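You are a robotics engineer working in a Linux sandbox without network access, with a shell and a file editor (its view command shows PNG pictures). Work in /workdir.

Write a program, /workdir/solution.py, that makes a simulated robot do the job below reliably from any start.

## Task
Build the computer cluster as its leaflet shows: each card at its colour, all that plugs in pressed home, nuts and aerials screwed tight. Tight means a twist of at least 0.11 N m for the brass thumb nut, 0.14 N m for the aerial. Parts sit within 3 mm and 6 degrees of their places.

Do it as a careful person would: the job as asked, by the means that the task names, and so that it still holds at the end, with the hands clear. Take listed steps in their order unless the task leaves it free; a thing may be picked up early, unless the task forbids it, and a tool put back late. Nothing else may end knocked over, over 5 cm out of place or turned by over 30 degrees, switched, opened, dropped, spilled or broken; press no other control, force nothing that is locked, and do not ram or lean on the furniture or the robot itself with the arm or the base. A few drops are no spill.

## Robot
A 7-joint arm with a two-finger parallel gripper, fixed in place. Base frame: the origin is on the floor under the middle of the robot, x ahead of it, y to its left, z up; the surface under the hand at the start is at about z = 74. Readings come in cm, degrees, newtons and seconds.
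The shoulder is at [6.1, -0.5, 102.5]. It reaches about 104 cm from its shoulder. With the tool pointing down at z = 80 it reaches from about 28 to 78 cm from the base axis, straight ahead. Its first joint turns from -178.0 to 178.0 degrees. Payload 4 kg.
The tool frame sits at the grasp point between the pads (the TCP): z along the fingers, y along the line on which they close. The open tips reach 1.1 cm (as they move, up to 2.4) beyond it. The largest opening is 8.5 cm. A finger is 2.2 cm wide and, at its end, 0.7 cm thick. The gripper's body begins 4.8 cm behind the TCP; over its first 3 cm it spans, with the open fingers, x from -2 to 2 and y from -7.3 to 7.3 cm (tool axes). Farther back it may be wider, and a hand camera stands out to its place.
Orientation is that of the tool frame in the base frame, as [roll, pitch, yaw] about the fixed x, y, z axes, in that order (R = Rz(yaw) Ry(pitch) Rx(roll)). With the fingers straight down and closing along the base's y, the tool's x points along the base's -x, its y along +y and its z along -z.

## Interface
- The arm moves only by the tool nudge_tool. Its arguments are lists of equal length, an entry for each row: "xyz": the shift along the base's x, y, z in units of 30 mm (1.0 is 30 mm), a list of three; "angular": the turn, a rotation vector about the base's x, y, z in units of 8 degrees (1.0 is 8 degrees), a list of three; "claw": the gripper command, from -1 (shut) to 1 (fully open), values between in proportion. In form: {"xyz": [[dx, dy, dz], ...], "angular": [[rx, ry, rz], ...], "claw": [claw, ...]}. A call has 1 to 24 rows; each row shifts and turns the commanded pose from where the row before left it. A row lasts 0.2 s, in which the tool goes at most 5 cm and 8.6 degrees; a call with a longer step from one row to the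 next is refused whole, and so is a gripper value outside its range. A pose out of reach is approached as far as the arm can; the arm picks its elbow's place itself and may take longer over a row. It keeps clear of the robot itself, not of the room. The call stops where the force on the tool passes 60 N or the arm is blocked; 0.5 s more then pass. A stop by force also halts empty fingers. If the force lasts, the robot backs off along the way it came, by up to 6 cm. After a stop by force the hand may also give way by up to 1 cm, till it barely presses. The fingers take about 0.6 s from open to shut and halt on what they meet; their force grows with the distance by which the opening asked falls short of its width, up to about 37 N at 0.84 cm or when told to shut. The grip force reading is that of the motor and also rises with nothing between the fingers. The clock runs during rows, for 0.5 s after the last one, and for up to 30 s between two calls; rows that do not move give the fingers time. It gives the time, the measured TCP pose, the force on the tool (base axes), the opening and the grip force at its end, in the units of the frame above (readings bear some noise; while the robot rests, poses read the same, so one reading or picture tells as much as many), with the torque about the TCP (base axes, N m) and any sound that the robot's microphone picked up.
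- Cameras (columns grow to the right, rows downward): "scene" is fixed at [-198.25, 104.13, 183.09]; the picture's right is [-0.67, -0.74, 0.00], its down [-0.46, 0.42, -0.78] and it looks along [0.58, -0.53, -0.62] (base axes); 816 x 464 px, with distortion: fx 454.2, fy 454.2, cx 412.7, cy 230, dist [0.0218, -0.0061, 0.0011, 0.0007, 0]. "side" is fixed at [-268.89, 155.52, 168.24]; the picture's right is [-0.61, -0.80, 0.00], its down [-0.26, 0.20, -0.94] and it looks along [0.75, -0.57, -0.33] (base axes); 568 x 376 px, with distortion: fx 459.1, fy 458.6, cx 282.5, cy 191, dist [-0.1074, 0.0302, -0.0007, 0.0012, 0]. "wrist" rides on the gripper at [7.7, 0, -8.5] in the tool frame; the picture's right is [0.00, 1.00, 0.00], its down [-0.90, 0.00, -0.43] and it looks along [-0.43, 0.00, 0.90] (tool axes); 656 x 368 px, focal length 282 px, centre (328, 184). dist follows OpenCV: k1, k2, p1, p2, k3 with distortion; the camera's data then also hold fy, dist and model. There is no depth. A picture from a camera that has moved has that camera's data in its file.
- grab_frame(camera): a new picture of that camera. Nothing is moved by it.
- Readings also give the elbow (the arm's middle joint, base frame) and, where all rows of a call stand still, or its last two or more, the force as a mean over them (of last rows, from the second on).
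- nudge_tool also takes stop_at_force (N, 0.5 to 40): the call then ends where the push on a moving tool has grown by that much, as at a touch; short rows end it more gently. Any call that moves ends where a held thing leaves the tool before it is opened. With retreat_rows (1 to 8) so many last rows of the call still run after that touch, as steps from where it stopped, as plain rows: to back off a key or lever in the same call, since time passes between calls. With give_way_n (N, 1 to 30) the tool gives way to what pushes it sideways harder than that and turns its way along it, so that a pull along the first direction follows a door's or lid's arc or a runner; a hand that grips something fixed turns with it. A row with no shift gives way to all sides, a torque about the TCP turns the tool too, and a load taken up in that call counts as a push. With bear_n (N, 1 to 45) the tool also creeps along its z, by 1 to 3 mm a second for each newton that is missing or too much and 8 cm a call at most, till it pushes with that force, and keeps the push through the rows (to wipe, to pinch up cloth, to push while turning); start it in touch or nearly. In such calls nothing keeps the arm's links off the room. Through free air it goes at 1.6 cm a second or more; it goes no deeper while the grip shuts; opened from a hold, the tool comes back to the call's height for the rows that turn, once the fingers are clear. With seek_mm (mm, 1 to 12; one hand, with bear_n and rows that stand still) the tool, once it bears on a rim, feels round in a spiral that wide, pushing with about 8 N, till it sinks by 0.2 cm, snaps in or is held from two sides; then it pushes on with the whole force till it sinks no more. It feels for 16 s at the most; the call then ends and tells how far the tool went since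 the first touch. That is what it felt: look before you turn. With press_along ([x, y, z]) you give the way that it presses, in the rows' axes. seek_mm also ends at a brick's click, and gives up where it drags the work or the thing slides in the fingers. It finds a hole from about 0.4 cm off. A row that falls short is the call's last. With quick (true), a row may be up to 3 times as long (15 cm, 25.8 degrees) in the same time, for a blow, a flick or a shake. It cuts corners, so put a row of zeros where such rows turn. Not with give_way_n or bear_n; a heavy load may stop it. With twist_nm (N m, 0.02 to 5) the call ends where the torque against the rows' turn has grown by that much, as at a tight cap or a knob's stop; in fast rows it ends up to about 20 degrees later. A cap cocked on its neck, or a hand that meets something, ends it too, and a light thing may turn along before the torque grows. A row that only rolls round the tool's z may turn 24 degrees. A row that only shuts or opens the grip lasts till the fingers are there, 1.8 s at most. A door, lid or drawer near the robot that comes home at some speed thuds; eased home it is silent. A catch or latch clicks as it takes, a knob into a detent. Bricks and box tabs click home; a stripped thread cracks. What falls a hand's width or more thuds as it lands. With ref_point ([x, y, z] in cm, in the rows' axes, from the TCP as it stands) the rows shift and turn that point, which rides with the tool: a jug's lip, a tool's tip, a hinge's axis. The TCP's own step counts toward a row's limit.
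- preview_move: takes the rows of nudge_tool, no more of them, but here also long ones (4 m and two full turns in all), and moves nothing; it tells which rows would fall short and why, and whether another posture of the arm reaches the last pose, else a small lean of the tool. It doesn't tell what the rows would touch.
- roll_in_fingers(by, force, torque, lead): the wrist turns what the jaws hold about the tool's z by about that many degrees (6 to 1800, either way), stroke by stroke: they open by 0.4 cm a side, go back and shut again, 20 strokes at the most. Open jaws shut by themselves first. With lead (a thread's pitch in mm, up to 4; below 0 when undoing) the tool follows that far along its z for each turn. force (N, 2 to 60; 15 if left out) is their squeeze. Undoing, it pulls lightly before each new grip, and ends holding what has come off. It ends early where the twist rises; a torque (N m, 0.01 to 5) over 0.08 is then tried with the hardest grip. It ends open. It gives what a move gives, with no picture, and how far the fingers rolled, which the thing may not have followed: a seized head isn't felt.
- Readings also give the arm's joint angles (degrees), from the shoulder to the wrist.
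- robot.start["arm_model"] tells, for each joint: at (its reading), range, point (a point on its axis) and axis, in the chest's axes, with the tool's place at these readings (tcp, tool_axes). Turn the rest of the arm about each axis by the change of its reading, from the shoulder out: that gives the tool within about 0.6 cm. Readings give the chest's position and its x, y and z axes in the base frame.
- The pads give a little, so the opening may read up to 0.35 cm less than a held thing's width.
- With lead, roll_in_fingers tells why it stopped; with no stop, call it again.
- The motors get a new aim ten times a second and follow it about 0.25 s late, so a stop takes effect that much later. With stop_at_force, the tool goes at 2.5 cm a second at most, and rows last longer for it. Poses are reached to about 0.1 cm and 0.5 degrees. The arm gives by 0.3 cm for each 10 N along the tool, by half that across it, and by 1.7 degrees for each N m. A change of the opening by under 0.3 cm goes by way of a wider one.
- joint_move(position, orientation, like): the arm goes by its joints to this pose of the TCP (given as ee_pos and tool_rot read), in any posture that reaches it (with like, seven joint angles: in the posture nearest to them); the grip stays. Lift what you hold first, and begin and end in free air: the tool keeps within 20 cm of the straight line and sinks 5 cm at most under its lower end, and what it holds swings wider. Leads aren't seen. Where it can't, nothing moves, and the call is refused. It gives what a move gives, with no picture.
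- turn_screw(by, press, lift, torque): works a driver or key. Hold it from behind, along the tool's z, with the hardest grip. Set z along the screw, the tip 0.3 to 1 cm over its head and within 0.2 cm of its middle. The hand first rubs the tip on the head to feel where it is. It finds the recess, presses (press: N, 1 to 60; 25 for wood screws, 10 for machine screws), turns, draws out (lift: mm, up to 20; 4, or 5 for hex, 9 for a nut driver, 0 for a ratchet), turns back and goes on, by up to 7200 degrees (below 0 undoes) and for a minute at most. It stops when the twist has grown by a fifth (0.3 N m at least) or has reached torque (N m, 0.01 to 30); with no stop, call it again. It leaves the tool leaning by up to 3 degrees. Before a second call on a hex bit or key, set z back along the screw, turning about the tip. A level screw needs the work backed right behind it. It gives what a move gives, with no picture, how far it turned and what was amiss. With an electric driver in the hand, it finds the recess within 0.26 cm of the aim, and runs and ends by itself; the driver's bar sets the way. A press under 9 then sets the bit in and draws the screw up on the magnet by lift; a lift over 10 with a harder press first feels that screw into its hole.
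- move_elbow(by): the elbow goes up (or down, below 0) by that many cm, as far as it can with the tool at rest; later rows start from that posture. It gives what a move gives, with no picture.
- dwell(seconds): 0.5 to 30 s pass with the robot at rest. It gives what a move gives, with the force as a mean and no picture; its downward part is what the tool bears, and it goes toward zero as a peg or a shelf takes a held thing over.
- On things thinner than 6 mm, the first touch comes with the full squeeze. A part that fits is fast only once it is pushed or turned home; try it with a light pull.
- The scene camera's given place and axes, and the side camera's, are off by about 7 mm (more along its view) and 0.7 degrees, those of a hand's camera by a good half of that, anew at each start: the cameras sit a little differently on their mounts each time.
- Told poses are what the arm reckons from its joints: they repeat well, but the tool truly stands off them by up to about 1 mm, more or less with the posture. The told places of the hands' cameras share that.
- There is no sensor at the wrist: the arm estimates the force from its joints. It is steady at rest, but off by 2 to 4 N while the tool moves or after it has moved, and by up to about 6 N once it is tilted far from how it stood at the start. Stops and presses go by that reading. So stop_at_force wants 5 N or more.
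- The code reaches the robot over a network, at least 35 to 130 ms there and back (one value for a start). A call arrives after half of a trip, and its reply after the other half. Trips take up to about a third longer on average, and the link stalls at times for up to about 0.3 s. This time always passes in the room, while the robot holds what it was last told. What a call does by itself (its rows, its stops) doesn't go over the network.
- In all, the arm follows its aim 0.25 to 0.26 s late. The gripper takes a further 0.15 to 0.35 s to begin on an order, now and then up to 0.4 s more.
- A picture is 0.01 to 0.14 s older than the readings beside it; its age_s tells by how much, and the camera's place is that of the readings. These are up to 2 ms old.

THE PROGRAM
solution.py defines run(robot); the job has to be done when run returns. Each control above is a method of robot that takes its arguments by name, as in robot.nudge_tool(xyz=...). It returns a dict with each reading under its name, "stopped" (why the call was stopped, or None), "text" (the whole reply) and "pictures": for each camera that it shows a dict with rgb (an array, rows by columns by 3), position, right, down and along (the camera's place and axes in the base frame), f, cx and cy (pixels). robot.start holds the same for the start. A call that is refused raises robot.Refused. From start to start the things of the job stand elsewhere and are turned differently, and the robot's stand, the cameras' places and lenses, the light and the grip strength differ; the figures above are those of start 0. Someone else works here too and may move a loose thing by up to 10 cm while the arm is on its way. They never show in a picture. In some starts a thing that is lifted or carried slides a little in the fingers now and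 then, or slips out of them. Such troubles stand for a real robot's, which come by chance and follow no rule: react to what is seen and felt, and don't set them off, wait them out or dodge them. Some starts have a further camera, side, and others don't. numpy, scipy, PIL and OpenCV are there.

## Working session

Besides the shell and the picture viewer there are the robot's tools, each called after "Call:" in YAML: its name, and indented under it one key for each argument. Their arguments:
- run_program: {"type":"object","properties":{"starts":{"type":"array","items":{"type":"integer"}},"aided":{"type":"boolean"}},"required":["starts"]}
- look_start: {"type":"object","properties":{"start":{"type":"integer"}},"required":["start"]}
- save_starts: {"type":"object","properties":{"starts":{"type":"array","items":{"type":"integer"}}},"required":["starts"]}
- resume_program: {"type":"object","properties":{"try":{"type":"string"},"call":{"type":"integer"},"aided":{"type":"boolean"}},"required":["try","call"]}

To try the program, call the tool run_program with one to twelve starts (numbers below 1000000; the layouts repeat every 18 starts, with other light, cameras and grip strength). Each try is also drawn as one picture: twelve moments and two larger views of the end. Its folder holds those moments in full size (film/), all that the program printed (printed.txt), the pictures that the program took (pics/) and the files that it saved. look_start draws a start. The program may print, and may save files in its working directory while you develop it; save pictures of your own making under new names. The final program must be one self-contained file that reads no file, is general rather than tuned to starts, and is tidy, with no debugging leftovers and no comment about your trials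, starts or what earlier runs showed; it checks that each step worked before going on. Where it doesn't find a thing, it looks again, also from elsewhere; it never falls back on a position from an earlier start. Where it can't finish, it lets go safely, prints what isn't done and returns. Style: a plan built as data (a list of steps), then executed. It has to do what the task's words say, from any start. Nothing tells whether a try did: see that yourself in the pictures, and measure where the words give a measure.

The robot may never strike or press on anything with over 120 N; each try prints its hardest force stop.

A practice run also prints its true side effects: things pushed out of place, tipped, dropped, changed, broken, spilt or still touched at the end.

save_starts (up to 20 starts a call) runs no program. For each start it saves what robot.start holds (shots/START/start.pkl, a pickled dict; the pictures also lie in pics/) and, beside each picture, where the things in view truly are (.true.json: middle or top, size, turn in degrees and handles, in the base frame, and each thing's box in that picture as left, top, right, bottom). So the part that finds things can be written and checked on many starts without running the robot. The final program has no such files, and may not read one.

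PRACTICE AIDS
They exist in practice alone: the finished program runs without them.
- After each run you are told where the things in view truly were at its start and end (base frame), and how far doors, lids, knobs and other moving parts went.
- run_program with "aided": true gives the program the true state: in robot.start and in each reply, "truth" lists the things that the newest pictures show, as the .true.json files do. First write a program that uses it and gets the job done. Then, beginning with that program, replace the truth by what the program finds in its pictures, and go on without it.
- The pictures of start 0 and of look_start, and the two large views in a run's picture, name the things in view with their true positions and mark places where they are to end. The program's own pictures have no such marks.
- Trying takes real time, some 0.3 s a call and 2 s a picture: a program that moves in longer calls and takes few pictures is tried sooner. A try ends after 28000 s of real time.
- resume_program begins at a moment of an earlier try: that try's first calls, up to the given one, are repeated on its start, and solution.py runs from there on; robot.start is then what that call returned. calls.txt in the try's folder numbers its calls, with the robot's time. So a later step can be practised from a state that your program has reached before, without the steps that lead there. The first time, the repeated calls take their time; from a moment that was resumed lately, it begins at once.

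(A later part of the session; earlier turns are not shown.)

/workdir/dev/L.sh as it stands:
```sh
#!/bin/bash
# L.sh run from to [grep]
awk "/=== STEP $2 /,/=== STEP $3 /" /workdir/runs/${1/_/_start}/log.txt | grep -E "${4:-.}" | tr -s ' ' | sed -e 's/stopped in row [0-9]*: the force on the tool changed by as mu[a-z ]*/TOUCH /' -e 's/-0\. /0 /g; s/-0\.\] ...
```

```bash
cd /workdir/dev; ./L.sh 021_215 7 8 | grep -vE "pocket|spot|follow chassis|follow (blue|green)" | cut -c1-135 | head -64
```

```text
 391 p61 === STEP 7 yellow card real 514 cpu 57 mem 281
 391 p61 plan yellow card cost 4.41 w1.6 grip [0. .03 7.4] lean7 roll-34 open2.4 c0.79 | lean7 roll-11 open2.1 c2.20 goal [37.02 44.87]
 395 p62 follow yellow card .48 d [0 .04 0] [0 -.1 -.5] ERR [-.01 -.04 -.03] yaw-0 tilt2/3
 401 p62 gripped yellow card 1.60 1.59
 407 p64 imprint [0. .6 0.] .55 .55 .30
 407 p64 held yellow card .43 d [.1 .03 .01] [-.1 .6 0] ERR [.09 -.04 .06] yaw-0 tilt1/1
 410 p65 imprint [-.04 .9 0.] .55 .55 -.05
 410 p65 held yellow card .44 d [.05 -.06 -.04] [.4 .3 0.] ERR [.06 .01 .04] yaw-0 tilt1/0
 412 p65 before yellow card [-.01 -.01 4.95] ERR [.14 -.02 .07] yaw-0 tilt0/1
 414 p65 seek yellow card [-.02 -.09 4.3] TOUCH - - F [-.2, .5, .8] w 1.59 j7 -13.90 ERR [.06 .02 .11] yaw0 tilt1/2
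 415 p65 SETBACK yellow card it did not go in
 427 p66 follow yellow card .52 d [-.12 -.11 0] [.6 .6 .3] ERR [.05 -.13 -.03] yaw0 tilt1/2 [.2 .29 .3 .51 .52 .32 .23 .19 .18]
 430 p66 gripped yellow card 1.59 1.59
 434 p68 imprint [.04 .9 1.] .53 .53 .70
 434 p68 held yellow card .51 d [.14 -.08 .05] [.6 .9 0.] ERR [.01 -.02 -.02] yaw-0 tilt1/1
 437 p69 imprint [.08 1.8 2.] .65 .65 .81
 437 p69 held yellow card .49 d [.11 -.01 .05] [0. .9 0] ERR [.08 -.02 -.04] yaw-1 tilt1/1
 439 p69 before yellow card [-.09 -.06 4.94] ERR [.08 .02 -.04] yaw-0 tilt0/2
 441 p69 seek yellow card [-.08 -.05 4.09] TOUCH - - F [-.4, .3, .4] w 1.59 j7 -15.80 ERR [.09 -.05 -.09] yaw-0 tilt1/2
 442 p69 SETBACK yellow card it did not go in
 454 p70 follow yellow card .52 d [-.11 -.06 0] [1. 1. -.2] ERR [-.01 -.11 -.03] yaw-0 tilt1/2 [.23 .32 .32 .52 .52 .32 .23 .19 .16]
 456 p70 gripped yellow card 1.59 1.59
 461 p72 imprint [.04 .9 2.] .51 .51 .38
 461 p72 held yellow card .51 d [.12 -.01 .05] [.2 .9 0.] ERR [.04 .04 0.] yaw-0 tilt1/1
 464 p73 imprint [.08 1.8 2.] .62 .62 .74
 464 p73 held yellow card .49 d [.12 -.03 .05] [.2 .9 0] ERR [.08 -.02 -.02] yaw0 tilt1/1
 465 p73 before yellow card [-.07 -.02 4.86] ERR [.08 .06 -.02] yaw-0 tilt0/2
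 467 p73 seek yellow card [.02 .07 4.1] TOUCH - - F [.7, -.2, -.1] w 1.59 j7 -16.70 ERR [.06 .03 -.08] yaw-0 tilt0/2
 468 p73 SETBACK yellow card it did not go in
 481 p74 follow yellow card .53 d [-.24 -.2 0.] [.9 .9 .2] ERR [.04 -.04 -.03] yaw0 tilt1/2 [.28 .3 .52 .53 .34 .33 .24 .16 .16]
 483 p74 gripped yellow card 1.59 1.59
 488 p76 imprint [.04 .9 1.] .53 .53 .68
 488 p76 held yellow card .44 d [.14 -.04 .05] [.4 .9 0.] ERR [.08 .05 .02] yaw-0 tilt1/1
 491 p77 imprint [.08 1.8 2.] .64 .64 .77
 491 p77 held yellow card .45 d [.11 0. .05] [0 .9 0] ERR [.06 .01 .01] yaw-1 tilt1/1
 493 p77 before yellow card [-.1 -.09 4.97] ERR [.07 -.01 0] yaw0 tilt0/2
 495 p77 seek yellow card [-.08 -.08 4.12] TOUCH - - F [-.7, -.3, -.4] w 1.59 j7 -17.70 ERR [.1 .02 -.05] yaw0 tilt1/3
 496 p77 SETBACK yellow card it did not go in
 501 p78 imprint [.08 1.5 2.] .57 .57 .81
 501 p78 held yellow card .37 d [-.04 .04 0] [-.3 -.3 0.] ERR [.06 .06 -.1] yaw-0 tilt5/5
 501 p78 follow card rack .55 d [-.01 .11 0.] [0. 0. .2] 
 505 p79 imprint [.08 1.5 2.] .58 .58 .81
 505 p79 held yellow card .35 d [0. 0. 0.] [0. 0. 0.] ERR [.06 0 -.08] yaw0 tilt3/4
 505 p79 follow card rack .56 d [-.03 -.1 0.] [0. 0. -.1] 
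 507 p79 before yellow card [0 -.06 1.99] ERR [.02 .06 -.04] yaw0 tilt3/4
 509 p79 seek yellow card [.01 -.03 .49] TOUCH - - F [1.0, .3, .2] w 1.59 j7 -36.50 ERR [.05 -.01 -.04] yaw0 tilt3/4
 519 p81 inspect chassis .59 at [38.18 43.8 79.45] [0. 0. 1.] d [0. 0 -.03] [0. -.1 0] ERR [-.02 0 -.05] yaw-0 tilt0/0 [.59 .59]
 555 p90 plan yellow card cost 4.11 w1.6 grip [0. .03 7.4] lean7 roll-34 open2.4 c0.49 | lean7 roll-11 open2.1 c2.20 goal [37.05 44.93]
 561 p91 follow yellow card .39 d [.01 .09 0] [-.1 .6 -.4] ERR [.12 .08 -.33] yaw-0 tilt3/8
 568 p91 gripped yellow card 1.60 1.59
 574 p93 imprint [0. -.9 2.] .50 .50 .09
 574 p93 held yellow card .30 d [-.12 0 -.01] [0 -.9 0] ERR [.15 .13 -.22] yaw-0 tilt1/7
 577 p94 imprint [.04 -.3 1.] .48 .48 .43
 577 p94 held yellow card .34 d [.08 0 .05] [0 .6 0.] ERR [.18 .16 -.24] yaw-0 tilt0/6
 579 p94 before yellow card [.04 -.01 4.97] ERR [.17 .16 -.31] yaw-0 tilt0/6
 581 p94 seek yellow card [.01 0 3.68] TOUCH - - F [.0, .0, .0] w 1.59 j7 -20.90 ERR [.26 .19 -.29] yaw-0 tilt0/7
 598 p94 seek yellow card [.37 .11 3.59] - [.24, -.18, -.11] F [1.1, 5.7, 8.1] w 1.59 j7 -18.30 ERR [.28 .29 -.29] yaw0 tilt2/8
 599 p94 SETBACK yellow card it did not go in
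 612 p95 follow yellow card .00 d [0. 0. 0.] [0. 0. 0.] ERR [.41 13.77 5.18] yaw78 tilt0/135 [-.02 -.01 -.01 -.01 0. -.01 -.01 -.02 -.0
 613 p95 ! nudge_tool thud, thud [28.15, 30.78, 83.91] [1.1, .3, -1.4] 3.60
 614 p95 SETBACK yellow card it did not settle upright
 622 p98 inspect yellow card .09 at [38.17 20.7 78.06] [-.26 .02 .97] d [1.39 1.16 .03] [9.5 -11.6 1.] ERR [-7.13 44.3 77.46] yaw-51 ti
 747 p128 SETBACK yellow card the yellow card was not found
 760 p130 inspect chassis .60 at [38.18 43.75 79.45] [0. 0. 1.] d [-.54 .54 -.05] [0. -.1 0] ERR [-.02 -.05 -.05] yaw-0 tilt0/0 [.6 .6]
```

```bash
cd /workdir; ls; wc -l src/*; df -h . | tail -1; ls runs | tail -25
```

```text
build.py
data
dev
pics
runs
shots
solution.py
src
start0
v
   200 src/a_geometry.py
   170 src/b_models.py
   343 src/c_vision.py
   267 src/d_search.py
   168 src/e_arm.py
   236 src/f_scene.py
   195 src/g_grips.py
   215 src/h_scout.py
   434 src/i_builder.py
  2228 total
/dev/vda        252G  8.3G   73G  11% /
018_start113
018_start114
018_start115
018_start116
018_start117
019_start118
019_start119
019_start120
019_start121
019_start122
019_start123
019_start124
019_start125
019_start126
019_start127
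021_start202
021_start204
021_start205
021_start207
021_start208
021_start213
021_start215
021_start217
021_start218
021_start219
```

```bash
cd /workdir; cat src/i_builder.py
```

```text
# ---------------------------------------------------------------- the plan

PITCH = 0.08    # of the threads


@dataclass
class Step:
    """One part to put in: its seat on the chassis, how deep it enters, and how it is made fast."""
    kind: Kind
    seat: tuple
    entry: float
    plug_force: float = 0.0     # N, for a part that plugs in
    twist: float = 0.0          # N m, for a part that is screwed on
    turns: int = 0              # of its thread
    search: int = 3             # mm, how far to feel round for the opening

    @property
    def top(self):
        """The middle of the seated part's top."""
        return self.seat + EZ * self.kind.shape.high[2]


def make_plan(slots):
    """The leaflet's steps in their order, given the slot for each colour of card."""
    return [
        Step(POWER, (-5.2, -6.9, 1.15), entry=0.75, plug_force=30),
        Step(RADIO, (5.2, -6.9, 1.15), entry=0.75, plug_force=30),
        Step(FILTER, (-13.4, 0, BOARD_TOP), entry=1.55),
        Step(FAN, (-10.2, 0, BOARD_TOP), entry=1.55),
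        *(Step(DRIVE, (x, 0, BOARD_TOP), entry=2.15, plug_force=20) for x in (13.4, 10.4)),
        *(Step(CARDS[colour], (x, 0, 1.2), entry=4.25, plug_force=30, search=0) for colour, x in slots.items()),
        Step(BAR, (0, -1.4, 9.6), entry=1.4),
        *(Step(NUT, (*post, 10.4), entry=0.6, twist=0.17, turns=6) for post in POSTS),
        *(Step(STICK, (x, 1.4, 8.8), entry=0.75, plug_force=22) for x in SLOTS),
        *(Step(AERIAL, (*jack, 3.0), entry=0.8, twist=0.2, turns=3) for jack in JACKS),
    ]


# ---------------------------------------------------------------- carrying it out

ATTEMPTS = 10
HOVER = 0.5     # how far over the table a part may be let go, if the fingers reach beyond it


class Builder:
    """Carries out the steps of a plan."""

    def __init__(self, robot, plan):
        self.arm = Arm(robot)
        self.scene = Scene(step.kind for step in plan)
        self.scout = Scout(self.arm, self.scene)
        self.grip = None    # the latest one

    @property
    def holds(self):
        return self.arm.opening > 0.3

    @property
    def holds_as_gripped(self):
        return not self.grip.rough and abs(self.arm.opening - self.grip.width) < 0.4

    def planner(self, part, **options):
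        return GripPlanner(self.arm, self.scene, part, **options)

    def seat(self, step):
        """Where the part is let go: in its seat, or on the start of its thread."""
        place = raised(pose(step.seat), step.turns * PITCH)
        return Site(place, self.scene.chassis, step.entry, easy_lean=20, roll=80 if step.twist else 0)

    def upright_over(self, point, bearings, opening, *without):
        """A free, upright pose with the finger tips at a point of the chassis, or None."""
        arm, others = self.arm, self.scene.bodies(*without)
        tools = [self.scene.chassis.at @ hand_pose(point + EZ * finger_tip(opening), bearing) for bearing in bearings]
        free = [tool for tool in tools if arm.reaches(raised(tool, 2))
                and clearance(hand_shape(opening), tool, others) > 0.3]
        return min(free, key=lambda tool: abs(arm.attitude(tool)[0] - arm.attitude(arm.at)[0]), default=None)

    def bring_within_reach(self, plan):
        """Slides the chassis a little by its rails, if an upright hand does not reach all its seats."""
        arm, chassis = self.arm, self.scene.chassis
        tools = [hand_pose(step.top + EZ * (0 if step.twist else 4.5), 0) for step in plan]
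        others = self.scene.bodies(chassis)
        room = clearance(CHASSIS.shape, chassis.at, others, 3)
        shifts, turns = np.arange(-3, 3.1, 0.5), np.radians(np.arange(-12, 13, 2))
        moves = [(x, y, 0, 0, 0, yaw) for x in shifts for y in shifts for yaw in turns if np.hypot(x, y) < 3.1]
        places = (moved(chassis.at, move) for move in sorted(moves, key=lambda move: norm([*move[:2], 20 * move[5]])))
        goal = next((at for at in places if all(arm.spans(at @ tool) for tool in tools)
                     and clearance(CHASSIS.shape, at, others, 3) >= room), chassis.at)
        debug("reach", step_between(chassis.at, goal))
        tool = self.upright_over(np.array([SLOTS[1], 0, RAIL_TOP - 0.5]), (0, 180), WIDEST)
        if tool is None or np.allclose(goal, chassis.at):
            return
        self.scout.travel(raised(tool, 2))
        arm.creep(raised(tool, 2), tool)
        arm.set_opening(0)
        try:
            arm.glide(goal @ inverse(chassis.at) @ arm.at, stride=0.3, stop_at_force=30)
        finally:
            self.let_go(WIDEST)
            chassis.put(goal)
        self.scout.locate(chassis)

    def pick(self, part, stance):
        """Grips a part as the stance says, after a last look at it."""
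        arm, scene = self.arm, self.scene
        view = self.scout.look(withdrawn(stance.tool, 5))
        for other in scene.held_by(part.holder) if part.holder in scene.racks else ():
            if other is not part and norm(other.middle - part.middle) < 5:
                scene.follow(other, [view])
        if not scene.follow(part, [view]) or apart(part.at @ stance.grip.tool, stance.tool)[0] > 1:
            self.scout.locate(part)
            if norm(part.middle - apply(stance.at, part.kind.shape.middle)) > 0.25:
                raise Setback("it was not where it had been seen")
            part.put(stance.at, part.holder)
            self.scout.travel(withdrawn(stance.tool, 5))
        tool = part.at @ stance.grip.tool
        arm.set_opening(stance.opening)
        arm.creep(withdrawn(tool, 4), tool)
        self.take_hold(part, stance.grip)

    def take_hold(self, part, grip):
        """Shuts the fingers on a part, checks its width, and lifts it clear."""
        arm, scene = self.arm, self.scene
        place, opening = inverse(arm.at) @ part.at, arm.aperture
        arm.set_opening(0)
        debug("gripped", part, grip.width, arm.opening)
        if not self.holds or not (-2 if grip.rough else -0.4) < arm.opening - grip.width < 0.3:
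            part.blanks += () if self.holds else (part.middle,)
            self.let_go(opening)
            self.scout.locate(part)
            raise Setback("the fingers did not close on it as they should")
        part.stops += (part.middle,)
        between = centred(place, grip.tool)
        upright = pose(part.at[:3, 3] - apply(arm.at, between[:3, 3])) @ arm.at if part.holder else arm.at
        part.place, part.holder, self.grip = between, arm, Grip(inverse(between), arm.opening, rough=grip.rough)
        part.imprint = Imprint(self.scout.look(), part.kind.shape, between, scene.bodies(part))
        debug("imprinted", part)
        arm.glide(upright, raised(upright, 3), stride=0.8)

    def let_go(self, opening):
        self.arm.set_opening(opening)
        for part in self.scene.held_by(self.arm):
            part.put(part.at)
            part.quality = 0
        self.arm.glide(withdrawn(self.arm.at, 4), stride=1.5)

    def clear_spots(self, part, count):
        """Places on the table at which a part can be left and taken up again, the handiest and least used first."""
        planner = self.planner(part)
        spots = best_first(
            (merit + 0.8 * planner.ways_in(spot) - 0.4 * sum(norm(spot - stop[:2]) < 5 for stop in part.stops), spot)
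            for merit, spot in self.scene.roomy_spots(part, self.arm.shoulder))
        return [np.r_[spot, TABLE] for _, spot in spots[:count]]

    def table_sites(self, part, spot):
        """The sites on a spot at which a part is upright, and those at which it lies."""
        others = self.scene.bodies(part)
        upright, *lying = [[Site(at) for at in (pose(spot) @ turn(EZ, yaw) @ rest for yaw in range(0, 360, 45))
                            if clearance(part.kind.shape, at, others) > 0.5] for rest in part.kind.rests]
        return upright, sorted(sum(lying, []), key=lambda site: round(apply(site.at, part.kind.shape.middle)[2], 1))

    def stopovers(self, part):
        """The sites at which a part can be left on its way, in groups: upright ones, and ones where it lies."""
        upright, lying = zip(*(self.table_sites(part, spot) for spot in self.clear_spots(part, 6)))
        pockets = [Site(inverse(holder.at) @ at, holder, holder.kind.shape.high[2] + TABLE - at[2, 3])
                   for holder, at in self.scene.free_pockets(part.kind)]
        return upright if part.kind.stands else (pockets,), lying

    def route(self, part, goal):
        """The stance in which to grip a part, and the site to take it to: the goal, or one on the way there."""
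        planner, start = self.planner(part), Site(part.at, misses=part.misses)
        direct = planner.best(start, goal)
        if direct and (lean_of(direct[2].tool) < 20 or not part.kind.stands):
            return direct, goal
        anyhow = planner.best(start)
        if not anyhow:
            return planner.best(start, grips=rough_grips(part.kind.shape, part.at)), None
        upright, lying = self.stopovers(part)

        def moves(source, sites):
            return [(chosen[0], chosen, site) for site in sites if (chosen := planner.best(source, site))]

        def choices():
            yield from (moves(start, sites) for sites in (*upright[:3], [goal]))
            turns = []
            for sites in lying:
                turns.append(moves(start, (Site(raised(site.at, HOVER)) for site in sites
                                           if np.greater(apart(site.at, start.at), (3, 20)).any())))
                yield [(cost + onward[0], chosen, site) for cost, chosen, site in turns[-1]
                       for onward in moves(Site(raised(site.at, -HOVER)), [goal, *upright[0][::1 + part.kind.stands]])]
            yield from ([move for move in group if move[2].at[2, :3] @ start.at[2, :3] < 0.9] for group in turns)
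            yield [(0, anyhow, None)]

        return min(next(filter(None, choices())), key=lambda move: move[0])[1:]

    def fetch(self, part, goal):
        """Picks a part up, and gives the site to take it to, or None if it has to be put down first."""
        if part.missing or not (part.holder or part.quality):
            self.scout.locate(part)
        chosen, site = self.route(part, goal)
        debug("plan", part, chosen, "goal" if site is goal else site and site.at[2, :3], site and site.at[:2, 3])
        if not chosen:
            part.quality, part.misses = 0, ()
            raise Setback("no grip was found for it")
        part.put(chosen[1].at, part.holder)
        part.misses += (chosen[1].tool,)
        self.pick(part, chosen[1])
        part.misses = part.misses[:-1]
        return site

    def set_straight(self, part):
        """Lets the held part settle on the table between loose fingers, and grips it as it was gripped first."""
        arm, grip = self.arm, self.grip
        site = self.first_usable(part, (self.table_sites(part, spot)[0] for spot in self.clear_spots(part, 3)))
        if not site:
            return
        stance = self.stance_for(part, site)
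        self.touch_down(stance.tool)
        arm.set_opening(grip.width + 0.45)
        part.put(stance.at)
        if not self.scene.follow_along(part, self.scout.look()):
            self.let_go(grip.width + 2)
            raise Setback("it did not settle upright")
        arm.creep(part.at @ grip.tool)
        self.take_hold(part, grip)

    def touch_down(self, tool):
        self.scout.travel(raised(tool, 3))
        self.arm.glide(raised(tool, 3), stride=2, stop_at_force=15)
        self.arm.touch(raised(tool, -1.5))

    def stance_for(self, part, site):
        """The stance in which the held part is at the site, if there is one."""
        grip = Grip(inverse(part.place), self.grip.width)
        return self.holds_as_gripped and self.planner(part, margin=0).stance(grip, site)

    def first_usable(self, part, groups):
        """The best site for the held part in the first group of sites that has one, or None."""
        for sites in groups:
            options = [(-stance.cost, site) for site in sites if (stance := self.stance_for(part, site))]
            if options:
                return best_first(options)[0][1]
        return None

    def put_in(self, part, site, plug_force=0, search=3):
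        """Brings the held part over a site, feels it in and lets go."""
        arm, scene = self.arm, self.scene
        stance = self.stance_for(part, site)
        if not stance:
            raise Setback("it cannot be put there as it is held" if self.holds else "it has slipped out")
        twin = inverse(site.at) @ stance.at
        self.scout.travel(raised(stance.tool, site.entry + 2.5))
        for rise in (1.8, 0.7):
            view = self.scout.look()
            if not self.holds_as_gripped:
                raise Setback("it has slipped")
            scene.follow_in_fingers(part, view)
            if site.holder and (not scene.follow(site.holder, [view]) or apart(site.at @ twin, stance.at)[0] > 1):
                self.scout.locate(site.holder)
                raise Setback(f"the {site.holder.kind.name} was not where it had been seen")
            arm.creep(raised(site.at @ twin @ inverse(part.place), site.entry + rise))
        debug("before", part, site.at)
        self.feel_in(part, site, plug_force, search)
        self.let_go(stance.opening)
        part.put(site.at @ twin, site.holder)

    def feel_in(self, part, site, plug_force, search):
        """Lowers the held part till it bears, feels round for the opening if need be, and presses a plug in."""
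        arm = self.arm

        def entered():
            offset = (part.at - site.at)[:3, 3]
            debug("seek", part, offset, arm.reply)
            return -0.7 < offset[2] < 0.55 * site.entry and norm(offset[:2]) < 0.45

        arm.touch(raised(arm.at, (site.at - part.at)[2, 3] - 0.4))
        if not site.holder:
            return
        if search and not entered():
            arm.nudge(bear_n=plug_force or TOUCH, seek_mm=search, press_along=[0, 0, -1])
        if entered() and plug_force and not arm.latched:
            arm.nudge(np.zeros((8, 6)), bear_n=plug_force, press_along=[0, 0, -1])
        if not entered() and not (plug_force and arm.latched):
            arm.glide(raised(arm.at, 1.5), stride=1)
            raise Setback("it did not go in")

    def confirm(self, part):
        """Checks by sight that a part is in its place on the chassis."""
        scene, view = self.scene, self.scout.look(self.arm.at)
        if not scene.follow(scene.chassis, [view]):
            self.scout.locate(scene.chassis)
        if not scene.shows(part, [view]) and not scene.shows(part, self.scout.look_round(part, 20, 2)):
            part.put(part.at)
            raise Setback("it is not in its place")

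    def press_down(self, part, step):
        """Presses on a part with the shut fingers, and checks by its snap or its height that it is home."""
        arm = self.arm
        tool = self.upright_over(step.top, range(0, 360, 45), 0, part)
        if tool is None:
            raise Setback("there is no room to press on it")
        self.scout.travel(raised(tool, 3))
        arm.set_opening(0)
        arm.glide(raised(tool, 2.5))
        arm.touch(raised(tool, -0.8))
        if step.plug_force:
            arm.nudge(np.zeros((10, 6)), bear_n=step.plug_force)
        excess = arm.at[2, 3] - tool[2, 3]
        debug("pressed", part, excess, arm.reply.get("heard"), arm.reply["contact_force"])
        arm.glide(raised(arm.at, 3), stride=1.5)
        if not (arm.latched if step.plug_force else abs(excess) < 0.3):
            part.put(raised(part.at, excess))
            raise Setback("it is not home")

    def tighten(self, part, step):
        """Screws on a part that stands on its thread, till the twist is reached."""
        arm = self.arm
        chosen = self.planner(part).best(Site(part.at, entry=-1, easy_lean=0.1, roll=80))
        if not chosen or lean_of(chosen[1].tool) > 2:
            raise Setback("the upright hand does not get to it")
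        stance = chosen[1]
        self.scout.travel(withdrawn(stance.tool, 4))
        arm.set_opening(stance.opening)
        arm.creep(withdrawn(stance.tool, 1.5), stance.tool)
        turns, tight = 0, False
        while not tight and turns < step.turns + 4:
            arm.creep(raised(stance.tool, -PITCH * min(turns, step.turns)))
            reply = arm.call("roll_in_fingers", by=480, torque=step.twist, lead=10 * PITCH)
            debug("roll", part, step_between(stance.tool, arm.at)[:3], reply)
            if arm.opening < stance.grip.width:
                break
            turns += max(reply["fingers rolled"], 60) / 360
            tight = "torque asked" in str(reply["stopped"])
        self.let_go(stance.opening)
        if not tight:
            raise Setback("it did not come tight")
        part.place = pose(step.seat)

    def attempt(self, part, step, failures):
        arm, seat = self.arm, self.seat(step)
        search = min(step.search + failures, 7) if step.search or failures > 3 else 0
        if part.holder is arm and not part.kind.stands and abs(part.place[1, 0]) > 0.9:
            self.set_straight(part)
        if part.holder is arm and (part.kind.stands or not self.stance_for(part, seat)):
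            self.put_aside()
        for moves in range(6):
            if part.holder is self.scene.chassis:
                break
            site = seat if part.holder is arm else self.fetch(part, seat)
            if site:
                self.put_in(part, site, step.plug_force * (site is seat), search)
            else:
                self.put_aside(tumble=self.grip.rough and moves % 2)
        else:
            raise Setback("it could not be turned upright")
        self.confirm(part)
        if step.twist:
            self.tighten(part, step)
        elif not self.arm.latched:
            self.press_down(part, step)

    def put_aside(self, tumble=False):
        """Puts down what the fingers hold: upright, else lying, else just as it hangs or tilted to fall over."""
        arm = self.arm
        for part in self.scene.held_by(arm):
            for groups in self.stopovers(part):
                with contextlib.suppress(Setback):
                    if part.holder is arm and (site := self.first_usable(part, groups[:3])):
                        self.put_in(part, site, search=0)
                self.check_hold()
            if part.holder is arm:
                self.touch_down(self.pose_to_leave(part, 40 * tumble))
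                arm.glide(raised(arm.at, 0.7 * tumble))
                self.let_go(arm.opening + 2)

    def pose_to_leave(self, part, tilt):
        """A free pose of the tilted tool in which the held part meets the table, if may be to lie well for a grip."""
        arm, scout, planner = self.arm, self.scout, self.planner(part)
        tools = [scout.above(arm.eased(hand_pose(spot, bearing_of(spot - arm.shoulder) + roll) @ turn(EX, tilt)), TABLE)
                 for spot in self.clear_spots(part, 4) for roll in chance.permutation(range(-135, 136, 45))]
        tools.sort(key=lambda tool: (not arm.reaches(tool), -scout.room(tool, 2)))
        return next((tool for tool in tools if arm.reaches(tool) and scout.is_free(tool, 1)
                     and planner.best(Site(part.kind.settled(tool @ part.place)))), tools[0])

    def check_hold(self):
        """Notes a part that has left the fingers as missing below the hand."""
        for part in self.scene.held_by(self.arm):
            self.arm.nudge()
            if not self.holds:
                part.put(raised(part.at, TABLE + 3 - part.middle[2]))
                part.missing = True

    def carry_out(self, step):
        """Does a step, trying again and in other ways where it does not work."""
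        scene = self.scene
        part = min((part for part in scene.parts if part.kind is step.kind and part.holder is not scene.chassis),
                   key=lambda part: part.missing)
        self.arm.latched = False
        for failures in range(ATTEMPTS):
            try:
                if failures in (4, 7):
                    self.put_aside()
                    self.scout.take_stock_again()
                return self.attempt(part, step, failures)
            except Setback as setback:
                print(f"{part.kind.name}: {setback}")
                debug("SETBACK", part, setback)
                self.check_hold()
        raise Setback(f"the {part.kind.name} could not be put in")

    def stand_clear(self):
        with contextlib.suppress(Setback):
            self.put_aside()
        with contextlib.suppress(Setback):
            self.scout.travel(self.scout.above(self.arm.at, TABLE + 25))


def run(robot):
    plan = make_plan(dict(zip(CARDS, SLOTS)))
    builder = Builder(robot, plan)
    try:
        plan = make_plan(builder.scout.take_stock())
        debug("step", 0, builder)
        with contextlib.suppress(Setback):
            builder.bring_within_reach(plan)
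        while plan:
            debug("step", 19 - len(plan), builder)
            builder.carry_out(plan[0])
            plan.pop(0)
        print("The cluster is built.")
    except Setback as setback:
        print(f"Stopped, as {setback}. Not done:", ", ".join(step.kind.name for step in plan))
    builder.stand_clear()
```

```bash
cd /workdir; cat src/f_scene.py src/g_grips.py
```

```text
# ---------------------------------------------------------------- keeping track of the things

SEEN = 0.25     # the least resemblance at which a thing counts as seen
ASKEW = 0.87    # how far to trust a pose that is not a plain rest on the table
ON_TABLE = (1, 1, 0.01, 0.03, 0.03, 10)
IN_POCKET = (0.1, 0.1, 0.01, 0.3, 2, 1)
IN_SEAT = (0.03, 0.03, 0.3, 0.3, 1, 1)
IN_FINGERS = (0.001, 0.03, 0.001, 1, 0.01, 0.3)
ANYHOW = (1, 1, 0.5, 10, 10, 10)


@dataclass(eq=False)
class Thing:
    """A thing on the table, or one that a holder (the arm, the chassis or a rack) carries."""
    kind: Kind
    place: np.ndarray = None    # its pose, in the holder's frame if it has one
    holder: object = None
    missing: bool = True        # it is not at that place, or has not been found yet
    quality: float = 0.0        # its resemblance when it was last seen from nearby
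    imprint: Imprint = None     # of its latest grip
    misses: tuple = ()          # tool poses in which it could not be gripped
    blanks: tuple = ()          # points at which it seemed to be, but the fingers closed on nothing
    stops: tuple = ()           # points from which it has been picked up

    @property
    def at(self):
        return self.holder.at @ self.place if self.holder else self.place

    @property
    def middle(self):
        return apply(self.at, self.kind.shape.middle)

    def put(self, at, holder=None):
        self.place = inverse(holder.at) @ at if holder else at
        self.holder, self.missing = holder, False


class Scene:
    """What is known of the bench, and the ways to bring that up to date from pictures."""

    def __init__(self, kinds):
        self.lens = Lens()
        self.chassis, self.leaflet = Thing(CHASSIS), Thing(LEAFLET)
        self.racks = [Thing(kind) for kind in RACKS]
        self.parts = [Thing(kind) for kind in kinds]
        self.first_clear_spots = self.clear_spots = None

    def bodies(self, *without):
        """The shapes and poses of the known things, but for the given ones and what they hold."""
        return [(thing.kind.shape, thing.at) for thing in [self.chassis, self.leaflet, *self.racks, *self.parts]
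                if not thing.missing and thing not in without and thing.holder not in without]

    def held_by(self, holder):
        return [part for part in self.parts if part.holder is holder and not part.missing]

    def loaded_shape(self, thing):
        """The shape of a thing with what it holds; a rack not yet found is taken to be filled."""
        loads = [(part.kind, part.place) for part in self.held_by(thing)]
        if thing.missing:
            loads += [(kind, place) for kind, place in thing.kind.pockets if kind not in (POWER, RADIO)]
        solids = [solid.placed(place) for kind, place in loads for solid in kind.shape.solids]
        return Shape(thing.kind.shape.solids + solids) if solids else thing.kind.shape

    def roomy_spots(self, part, shoulder, count=12):
        """Spots for a part on the bare table among the other things, each with its merit by room and reach."""
        spots, room = self.clear_spots
        known = [apply(at, shape.corners).reshape(-1, 3) for shape, at in self.bodies(part)]
        room = np.min([room, 3 - beyond(np.vstack(known), spots), *(beyond(body, spots) for body in known)], axis=0)
        merits = (np.minimum(room, 8) + np.minimum(room, 4.5) - 0.1 * abs(norm(spots - shoulder[:2], axis=1) - 50)
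                  - 0.1 * norm(spots - self.chassis.middle[:2], axis=1))
        for _ in range(count):
            yield merits.max(), spots[merits.argmax()]
            merits[norm(spots - spots[merits.argmax()], axis=1) < 6] = -np.inf

    def balance_colours(self, views):
        """Takes the colour cast from the mat, which fills a third of the views and is the least red thing in them."""
        colours = np.vstack([view.rgb[::4, ::4].reshape(-1, 3) for view in views]).astype(np.float32)
        colours = colours[(colours[:, 1] > 60) & (colours.max(1) < 250)]
        ranked = colours[np.argsort(colours[:, 0] / colours.sum(1))]
        self.lens.gain = np.float32(MAT[:3]) / np.median(ranked[:len(ranked) * 3 // 10], 0)

    def calibrate(self, views):
        """Fits the camera's place on its mount together with the chassis."""
        self.chassis.put(fit(CHASSIS.shape, self.chassis.at, views, self.bodies(self.chassis),
                             (1, 1, 0.02, 0.1, 0.1, 3), (16, 13, 11, 9, 7, 6, 5, 4, 3, 2, 1.5, 1.5),
                             lens_slack=(0.4, 0.4, 0.6, 0.5, 0.5, 0.5)))

    def find_chassis(self, views, centre):
        """Tells whether the views show the chassis, once the camera is calibrated on it."""
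        found = [(1.6 * SEEN, None, pose())]
        for _, at in self.sightings(self.chassis, views, centre, 90)[:3]:
            self.lens.offset = pose()
            self.chassis.put(at)
            self.calibrate(views)
            found.append((resemblance(CHASSIS.shape, self.chassis.at, views, [])[0], self.chassis.at, self.lens.offset))
        _, self.chassis.place, self.lens.offset = max(found, key=lambda entry: entry[0])
        self.chassis.missing = self.chassis.place is None
        return not self.chassis.missing

    def read_labels(self, views):
        """For each colour of card, the slot whose label has that colour."""
        shown = []
        for x in SLOTS:
            label = apply(self.chassis.at, [(x, LABEL_Y, BOARD_TOP + 0.01)])
            colours = []
            for view in views:
                pixel, tracer = view.project(label), Tracer(view, self.bodies())
                if view.inside(pixel)[0] and tuple(tracer.paints[tracer.cast(pixel)[1][0]]) == LABEL:
                    colours.append(view.colours(pixel[None])[0, 0])
            if not colours:
                raise Setback("a slot's label could not be seen")
            shown.append(tone(np.median(colours, 0))[1])
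        hues = {colour: tone(np.array(paint[:3]))[1] for colour, paint in CARD_PAINTS.items()}
        order = min(itertools.permutations(hues),
                    key=lambda colours: norm(np.array([hues[colour] for colour in colours]) - shown))
        return dict(zip(order, SLOTS))

    def sightings(self, thing, views, centre, span):
        """Where round the centre the views show the thing, the best first."""
        if not views:
            return []
        others = self.bodies(thing)
        table_map = TableMap(views, others, centre[:2] - span, centre[:2] + span)
        found = search(table_map, thing.kind, self.loaded_shape(thing), others)
        if thing.imprint and span < 30:
            fallen = Silhouettes(views, others, thing.kind.shape, self.was_bare).search(thing.at, span)
            found += [(ASKEW * score, at) for score, at in fallen]
        return best_first((score, at) for score, at in found
                          if norm(at[:2, 3] - centre[:2]) < span and self.may_lie(thing, at))

    def was_bare(self, points):
        """Whether the points are over the table where nothing unknown was at first, and not behind the leaflet."""
        spots, room = self.first_clear_spots
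        bare = np.r_[room, 0][KDTree(spots).query(points[..., :2], distance_upper_bound=1)[1]] > 0
        if not self.leaflet.missing:
            local = apply(inverse(self.leaflet.at), points)
            bare &= (local[..., 1] < 2) | (abs(local[..., 0]) > 18)
        return bare

    def may_lie(self, thing, at):
        """Whether a thing would bear on something there and overlap nothing; a fallen one needs a spot that was bare."""
        shape, others = thing.kind.shape, self.bodies(thing, self.leaflet)
        core = apply(at, shape.solids[0].corners.mean(0))
        if thing.imprint and not self.was_bare(core):
            return False
        if sum(norm(apply(at, shape.middle) - blank) < 2 for blank in thing.blanks) > 2:
            return False
        if any(other.distance(apply(inverse(other_at), [core]), 0) < -0.1 for other, other_at in others):
            return False
        return -0.6 < min(clearance(shape, at, others), shape.lowest(at) - TABLE) < 0.4

    def refit(self, thing, views, slack, pivot=None):
        """The resemblance and pose of a thing near its known pose, or None if the views hide it."""
        shape, others = self.loaded_shape(thing), self.bodies(thing)
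        fits = [fit(shape, thing.at, views, others, slack, reaches, pivot)
                for reaches in ((3, 2, 1.5), (12, 8, 5, 3, 2, 1.5))]
        near, far = ((*resemblance(shape, at, views, others), at) for at in fits)
        score, points, at = far if far[0] > 1.1 * near[0] else near
        return (score, at) if points > 12 else None

    def tell_top_from_foot(self, part, views):
        """Turns a part's pose over if its paint and its lettering or fins show better that way."""
        shape, others = part.kind.shape, self.bodies(part)

        def merit(at):
            return resemblance(shape, at, views, others)[0] + sum(
                4 * paint_shown(shape, at, view, others) + strokes_shown(part.kind, at, view, others) / 6000
                for view in views)

        over = part.at @ pose(2 * shape.solids[0].corners.mean(0)) @ turn(EX, 180)
        debug("ink", part, 100 * (merit(part.at) - merit(over)))
        part.put(max(part.at, over, key=merit))

    def follow(self, thing, views):
        """Brings a thing's pose up to date, and tells whether it is still about where it was."""
        slack, pivot = (IN_POCKET, thing.at) if thing.holder else (ON_TABLE, None)
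        score, at = self.refit(thing, views, slack, pivot) or (0, None)
        debug("follow", thing, score, at)
        if score < max(SEEN, 0.55 * thing.quality):
            return False
        thing.put(at, thing.holder)
        return True

    def follow_along(self, part, view):
        """Finds where along its length a part stands between the fingers, and tells whether it does."""
        shape, others, found = part.kind.shape, self.bodies(part), []
        for shift in np.arange(-1.2, 1.3, 0.3):
            start = part.at @ pose(EY * shift)
            at = fit(shape, start, [view], others, (0.05, 0.5, 0.001, 0.01, 2, 3), (5, 3, 2, 1.5), start)
            found.append((resemblance(shape, at, [view], others)[0] - 0.02 * abs(shift), at))
        score, at = max(found, key=lambda entry: entry[0])
        debug("follow", part, score, at, np.array([entry[0] for entry in found]))
        part.put(part.at @ pose(EY * (inverse(part.at) @ at)[1, 3]))
        part.quality = 0
        return score > 0.7 * SEEN

    def shows(self, part, views):
        """Whether the views show a part in the place that it is thought to have."""
        score, at = self.refit(part, views, IN_SEAT, part.at) or (0, None)
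        debug("confirm", part, score, at)
        return score > SEEN / 2 and norm(apply(at, part.kind.shape.middle) - part.middle) < 1

    def follow_in_fingers(self, part, view):
        """Brings a held part's pose up to date: it may have slid between the pads, or hang askew."""
        shape, others, tool = part.kind.shape, self.bodies(part), view.tool
        slid, pads, found = tool @ part.imprint.find(view), tool @ pose(1.7 * EZ), []
        for skew in (0, -2, 2) if part.kind in CARDS.values() else (0,):
            at = fit(shape, pads @ turn(EX, skew) @ inverse(pads) @ slid, [view], others, IN_FINGERS, pivot=pads)
            found.append((resemblance(shape, at, [view], others)[0] - 0.01 * abs(skew), at))
        score, at = max(found, key=lambda entry: entry[0])
        debug("held", part, score, at if score > 1.5 * SEEN else slid)
        part.put(at if score > 1.5 * SEEN else slid, part.holder)

    def fill_racks(self, views):
        """Looks in the racks' free pockets for the parts that are missing."""
        for part in self.parts:
            if part.missing:
                last_place, found = part.place, []
                for holder, at in self.free_pockets(part.kind):
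                    part.put(at, holder)
                    near = best_views(part.kind.shape, at, views, self.bodies(part))
                    seen = near and self.refit(part, near, IN_POCKET, at)
                    debug("pocket", part, *(seen or (0, None)))
                    if seen and seen[0] > SEEN:
                        found.append((*seen, holder))
                part.place, part.holder, part.missing = last_place, None, True
                if found:
                    part.put(*max(found, key=lambda entry: entry[0])[1:])

    def free_pockets(self, kind):
        """The racks' empty pockets that take the kind, as (rack, pose) pairs."""
        return [(holder, holder.at @ place) for holder in self.racks if not holder.missing
                for taken, place in holder.kind.pockets
                if np.allclose(taken.shape.high, kind.shape.high)
                and all(norm(part.place[:2, 3] - place[:2, 3]) > 1 for part in self.held_by(holder))]

# ---------------------------------------------------------------- choosing grips

@dataclass(eq=False)
class Grip:
    """A way to hold a part: the tool's pose in the part's frame and the width between the pads."""
    tool: np.ndarray
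    width: float
    cost: float = 0.0
    rough: bool = False     # the pads do not lie flat on the part, so it may turn between them


@dataclass
class Stance:
    """A grip as used at one place: the part's pose there and how wide the fingers may open."""
    grip: Grip
    at: np.ndarray
    opening: float
    cost: float

    @property
    def tool(self):
        return self.at @ self.grip.tool


def centred(place, grip_tool):
    """A part's pose in the tool's frame, once the shutting pads have squared and centred it."""
    pads = place @ grip_tool @ pose(2 * EZ)
    return pose(-EY * pads[1, 3]) @ aligned(place, pads[:3, 1], EY, pads[:3, 3])


def corner_first(tips, low, high):
    """Poses of slanting finger tips whose leading corner stops just short of a thin box's far face."""
    poses = []
    for axis in (0, 2):
        way = tips[axis, 2]
        if high[axis] - low[axis] < 2 and 0.4 < abs(way) < 0.9:
            corner = tips[:3, 3].copy()
            corner[axis] = high[axis] - 0.11 if way > 0 else low[axis] + 0.11
            poses.append(pose(corner - 1.1 * tips[:3, 0] * np.sign(tips[axis, 0] * way), tips[:3, :3]))
    return poses


@lru_cache(maxsize=None)
def grips_for(kind):
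    """All ways to hold a kind of part, the firmest and most central first."""
    corners = kind.shape.solids[0].corners
    low, high = corners.min(0), corners.max(0)
    length = high[2] - low[2]
    inset = length / 2 if length < 2 else min(length / 4, 1.3)
    heights = {round(height, 3) for height in (high[2] - inset, high[2] - length / 2, low[2] + inset)}
    grips = []
    for rank, axis in enumerate(kind.jaws):
        width, half = 2 * high[axis], high[1 - axis]
        offsets = [0] if half < 1.05 else half * np.array([0, -0.35, 0.35, -0.7, 0.7][:3 if half < 1.5 else 5])
        flat = half if kind.symmetry else 0.25
        x, z = np.mgrid[0.05 - flat:flat:0.1, 0.05 + low[2]:high[2]:0.1]
        face = np.dstack([x, 0 * x, z])
        for angle, offset, height in itertools.product([-7, 7, *range(-180, 180, 15)], offsets, heights):
            aim = pose((offset, 0, height)) @ turn(EY, angle) @ turn(EX, 180)
            depths = [aim @ pose(EZ * depth) for depth in (1.2, 0.85, 0.5, 0.25, 0, -0.25)]
            for tips in depths + corner_first(aim, np.r_[-half, 0, low[2]], np.r_[half, 0, high[2]]):
                on_pad = apply(inverse(tips), face)
                touching = (abs(on_pad[..., 0]) < 1.1) & (on_pad[..., 2] < 0) & (on_pad[..., 2] > -3.7)
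                if kind.symmetry == ROUND:
                    touching &= touching.all(0)
                area = touching.sum() * 0.01 * half / flat
                if area > 0.3:
                    cost = (rank + 2 / min(area, 5) + 0.5 * min(abs(x[touching].mean()), 3)
                            + 0.1 * (tips - aim)[:3, 3] @ aim[:3, 2] + 0.8 * (high[2] - height) / length)
                    tool = turn(EZ, 90 * (1 - axis)) @ tips @ pose(-EZ * finger_tip(width))
                    grips.append(Grip(tool, width, cost))
                    if kind.symmetry == 1:
                        grips.append(Grip(tool @ turn(EZ, 180), width, cost))
    return sorted(grips, key=lambda grip: grip.cost)


def rough_grips(shape, at, tries=12000):
    """Grips drawn by lot that serve to get a part out of an awkward pose."""
    points, normals, area = shape.skin(2500)
    points, normals, grips = apply(at, points), normals @ at[:3, :3].T, []
    for k in chance.integers(len(points), size=tries):
        face = at[:3, k % 3] if k % 2 else normals[k]
        across = unit(face * [1, 1, chance.uniform(0, 1)] + chance.normal(0, 0.12, 3))
        side = unit(np.cross(across, chance.normal(-EZ, 0.6)))
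        tips = pose(points[k], np.c_[side, across, np.cross(side, across)]) @ pose(EZ * chance.uniform(0, 0.8))
        tips = raised(tips, max(0, TABLE + chance.uniform(0.1, 0.4) + 1.1 * abs(side[2]) - tips[2, 3]))
        local = apply(inverse(tips), points)
        within = (abs(local[:, 0]) < 1.1) & (local[:, 2] < 0) & (local[:, 2] > -3.7)
        local, squareness = local[within], normals[within] @ across
        low, high = local[:, 1].min(initial=np.inf), local[:, 1].max(initial=-np.inf)
        pads = [local[(abs(local[:, 1] - end) < 0.4) & (way * squareness > 0.88)] for way, end in ((-1, low), (1, high))]
        touching = area * min(map(len, pads))
        if touching > 0.25 and 0.6 < high - low < WIDEST - 0.6:
            first, second = (pad.mean(0) for pad in pads)
            slant, lever = norm(unit(second - first)[::2]), apply(inverse(tips) @ at, shape.middle) - (first + second) / 2
            tool = inverse(at) @ tips @ pose((0, (low + high) / 2, -finger_tip(high - low)))
            if slant < 0.5:
                grips.append(Grip(tool, high - low, 1 / min(touching, 3) + 4 * slant + 0.2 * norm(lever), True))
    return grips


@dataclass(eq=False)
class Site:
    """A place at which a part is to be taken or let go, with the posture wanted there."""
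    place: np.ndarray           # the part's pose, in the holder's frame if there is one
    holder: Thing = None
    entry: float = 1.0          # how deep the part enters
    easy_lean: float = 35.0     # the lean that costs as much as a grip across the wide side
    roll: float = 0.0           # the wrist's best roll
    misses: tuple = ()          # tool poses that have not worked there

    @property
    def at(self):
        return self.holder.at @ self.place if self.holder else self.place

    def rules_out(self, tool):
        return sum(np.less(apart(tool, miss), (3, 20)).all() for miss in self.misses) > 1

    def lean_cost(self, lean, skew):
        """The cost of a hand's lean (degrees), with the line on which its fingers close rising by the skew."""
        cost = np.minimum((lean / self.easy_lean) ** 2, 2 + lean / 20) + (skew / 0.2) ** 2
        return np.where((lean < 62) & (abs(skew) < 0.6), cost, np.inf)


class GripPlanner:
    """Finds grips on one part that the arm reaches and that keep the hand off the other things."""

    def __init__(self, arm, scene, part, margin=0.08):
        self.arm, self.kind, self.others = arm, part.kind, scene.bodies(part) + [(GROUND, pose())]
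        self.centre, self.margin = scene.chassis.middle, margin
        self.twins = np.array(part.kind.twins())
        self.stance = lru_cache(maxsize=None)(self.stance)

    def room(self, opening, tool):
        hand = hand_shape(round(opening, 1))
        gap = clearance(hand, tool, self.others[:-1])
        for distance in (2.5, 5) if gap > 0 else ():
            gap = clearance(hand, withdrawn(tool, distance), self.others[:-1], gap)
        return gap

    def reaches(self, tool, rise):
        return (self.arm.reaches(tool) and self.arm.spans(raised(tool, rise))
                and self.arm.keeps_off_walls(tool, self.centre, tool[:3, 3]))

    def ways_in(self, spot):
        """From how many of eight sides a leaning hand gets to a spot on the table."""
        def gets_in(tool):
            return self.reaches(tool, 3.5) and clearance(hand_shape(7), tool, self.others[:-1]) > 0.5

        return sum(any(gets_in(hand_pose([*spot, TABLE + 2.3], bearing) @ turn(EY, 50) @ turn(EZ, roll))
                       for roll in (0, 180)) for bearing in range(0, 360, 45))

    def stance(self, grip, site):
        """The best use of a grip at a site, or None."""
        options = []
        for at in site.at @ self.twins[:1 if grip.rough else None]:
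            tool = at @ grip.tool
            cost = site.lean_cost(lean_of(tool), tool[2, 1])
            if cost < np.inf and self.reaches(tool, site.entry + 2.5) and not site.rules_out(tool):
                options.append((cost + 0.3 * ((self.arm.attitude(tool)[0] - site.roll) / 150) ** 2, at, tool))
        best, shut = None, hand_shape(round(grip.width, 1))
        for cost, at, tool in sorted(options, key=lambda option: option[0]):
            if best and cost >= best.cost:
                break
            if (clearance(shut, tool, self.others) < self.margin
                    or clearance(shut, tool, [(self.kind.shape, at)]) < self.margin - 0.18):
                continue
            for play in np.minimum((0.9, 0.6, 0.4, 0.25), (WIDEST - grip.width) / 2):
                gap = min(play, self.room(grip.width + 2 * play, tool))
                total = cost + 0.25 / max(gap + 0.08 - self.margin, 1e-3) - 0.25 / 0.9
                if gap > self.margin and (not best or total < best.cost - 1e-6):
                    best = Stance(grip, at, grip.width + 2 * play, total)
                if gap == play:
                    break
        return best

    def best(self, *sites, grips=None):
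        """The cost and the stances of the best grip that serves all the sites, or None."""
        grips = grips or grips_for(self.kind)
        tools = np.array([grip.tool @ pose(EZ * finger_tip(grip.width)) for grip in grips])
        floors = np.array([grip.cost for grip in grips])
        for site in sites:
            x, y, z, height = np.einsum("tk,gkj->jgt", (site.at @ self.twins)[:, 2], tools)
            costs = site.lean_cost(np.degrees(np.arccos(np.clip(-z, -1, 1))), y)
            floors += np.where(height - 1.1 * abs(x) > TABLE, costs, np.inf).min(1)
        limit, chosen = np.inf, None
        for tried, index in enumerate(np.argsort(floors)):
            if floors[index] >= limit or (chosen and tried > 60):
                break
            stances = list(itertools.takewhile(bool, (self.stance(grips[index], site) for site in sites)))
            cost = grips[index].cost + sum(stance.cost for stance in stances)
            if len(stances) == len(sites) and cost < limit:
                limit, chosen = cost, (cost, *stances)
        return chosen
```

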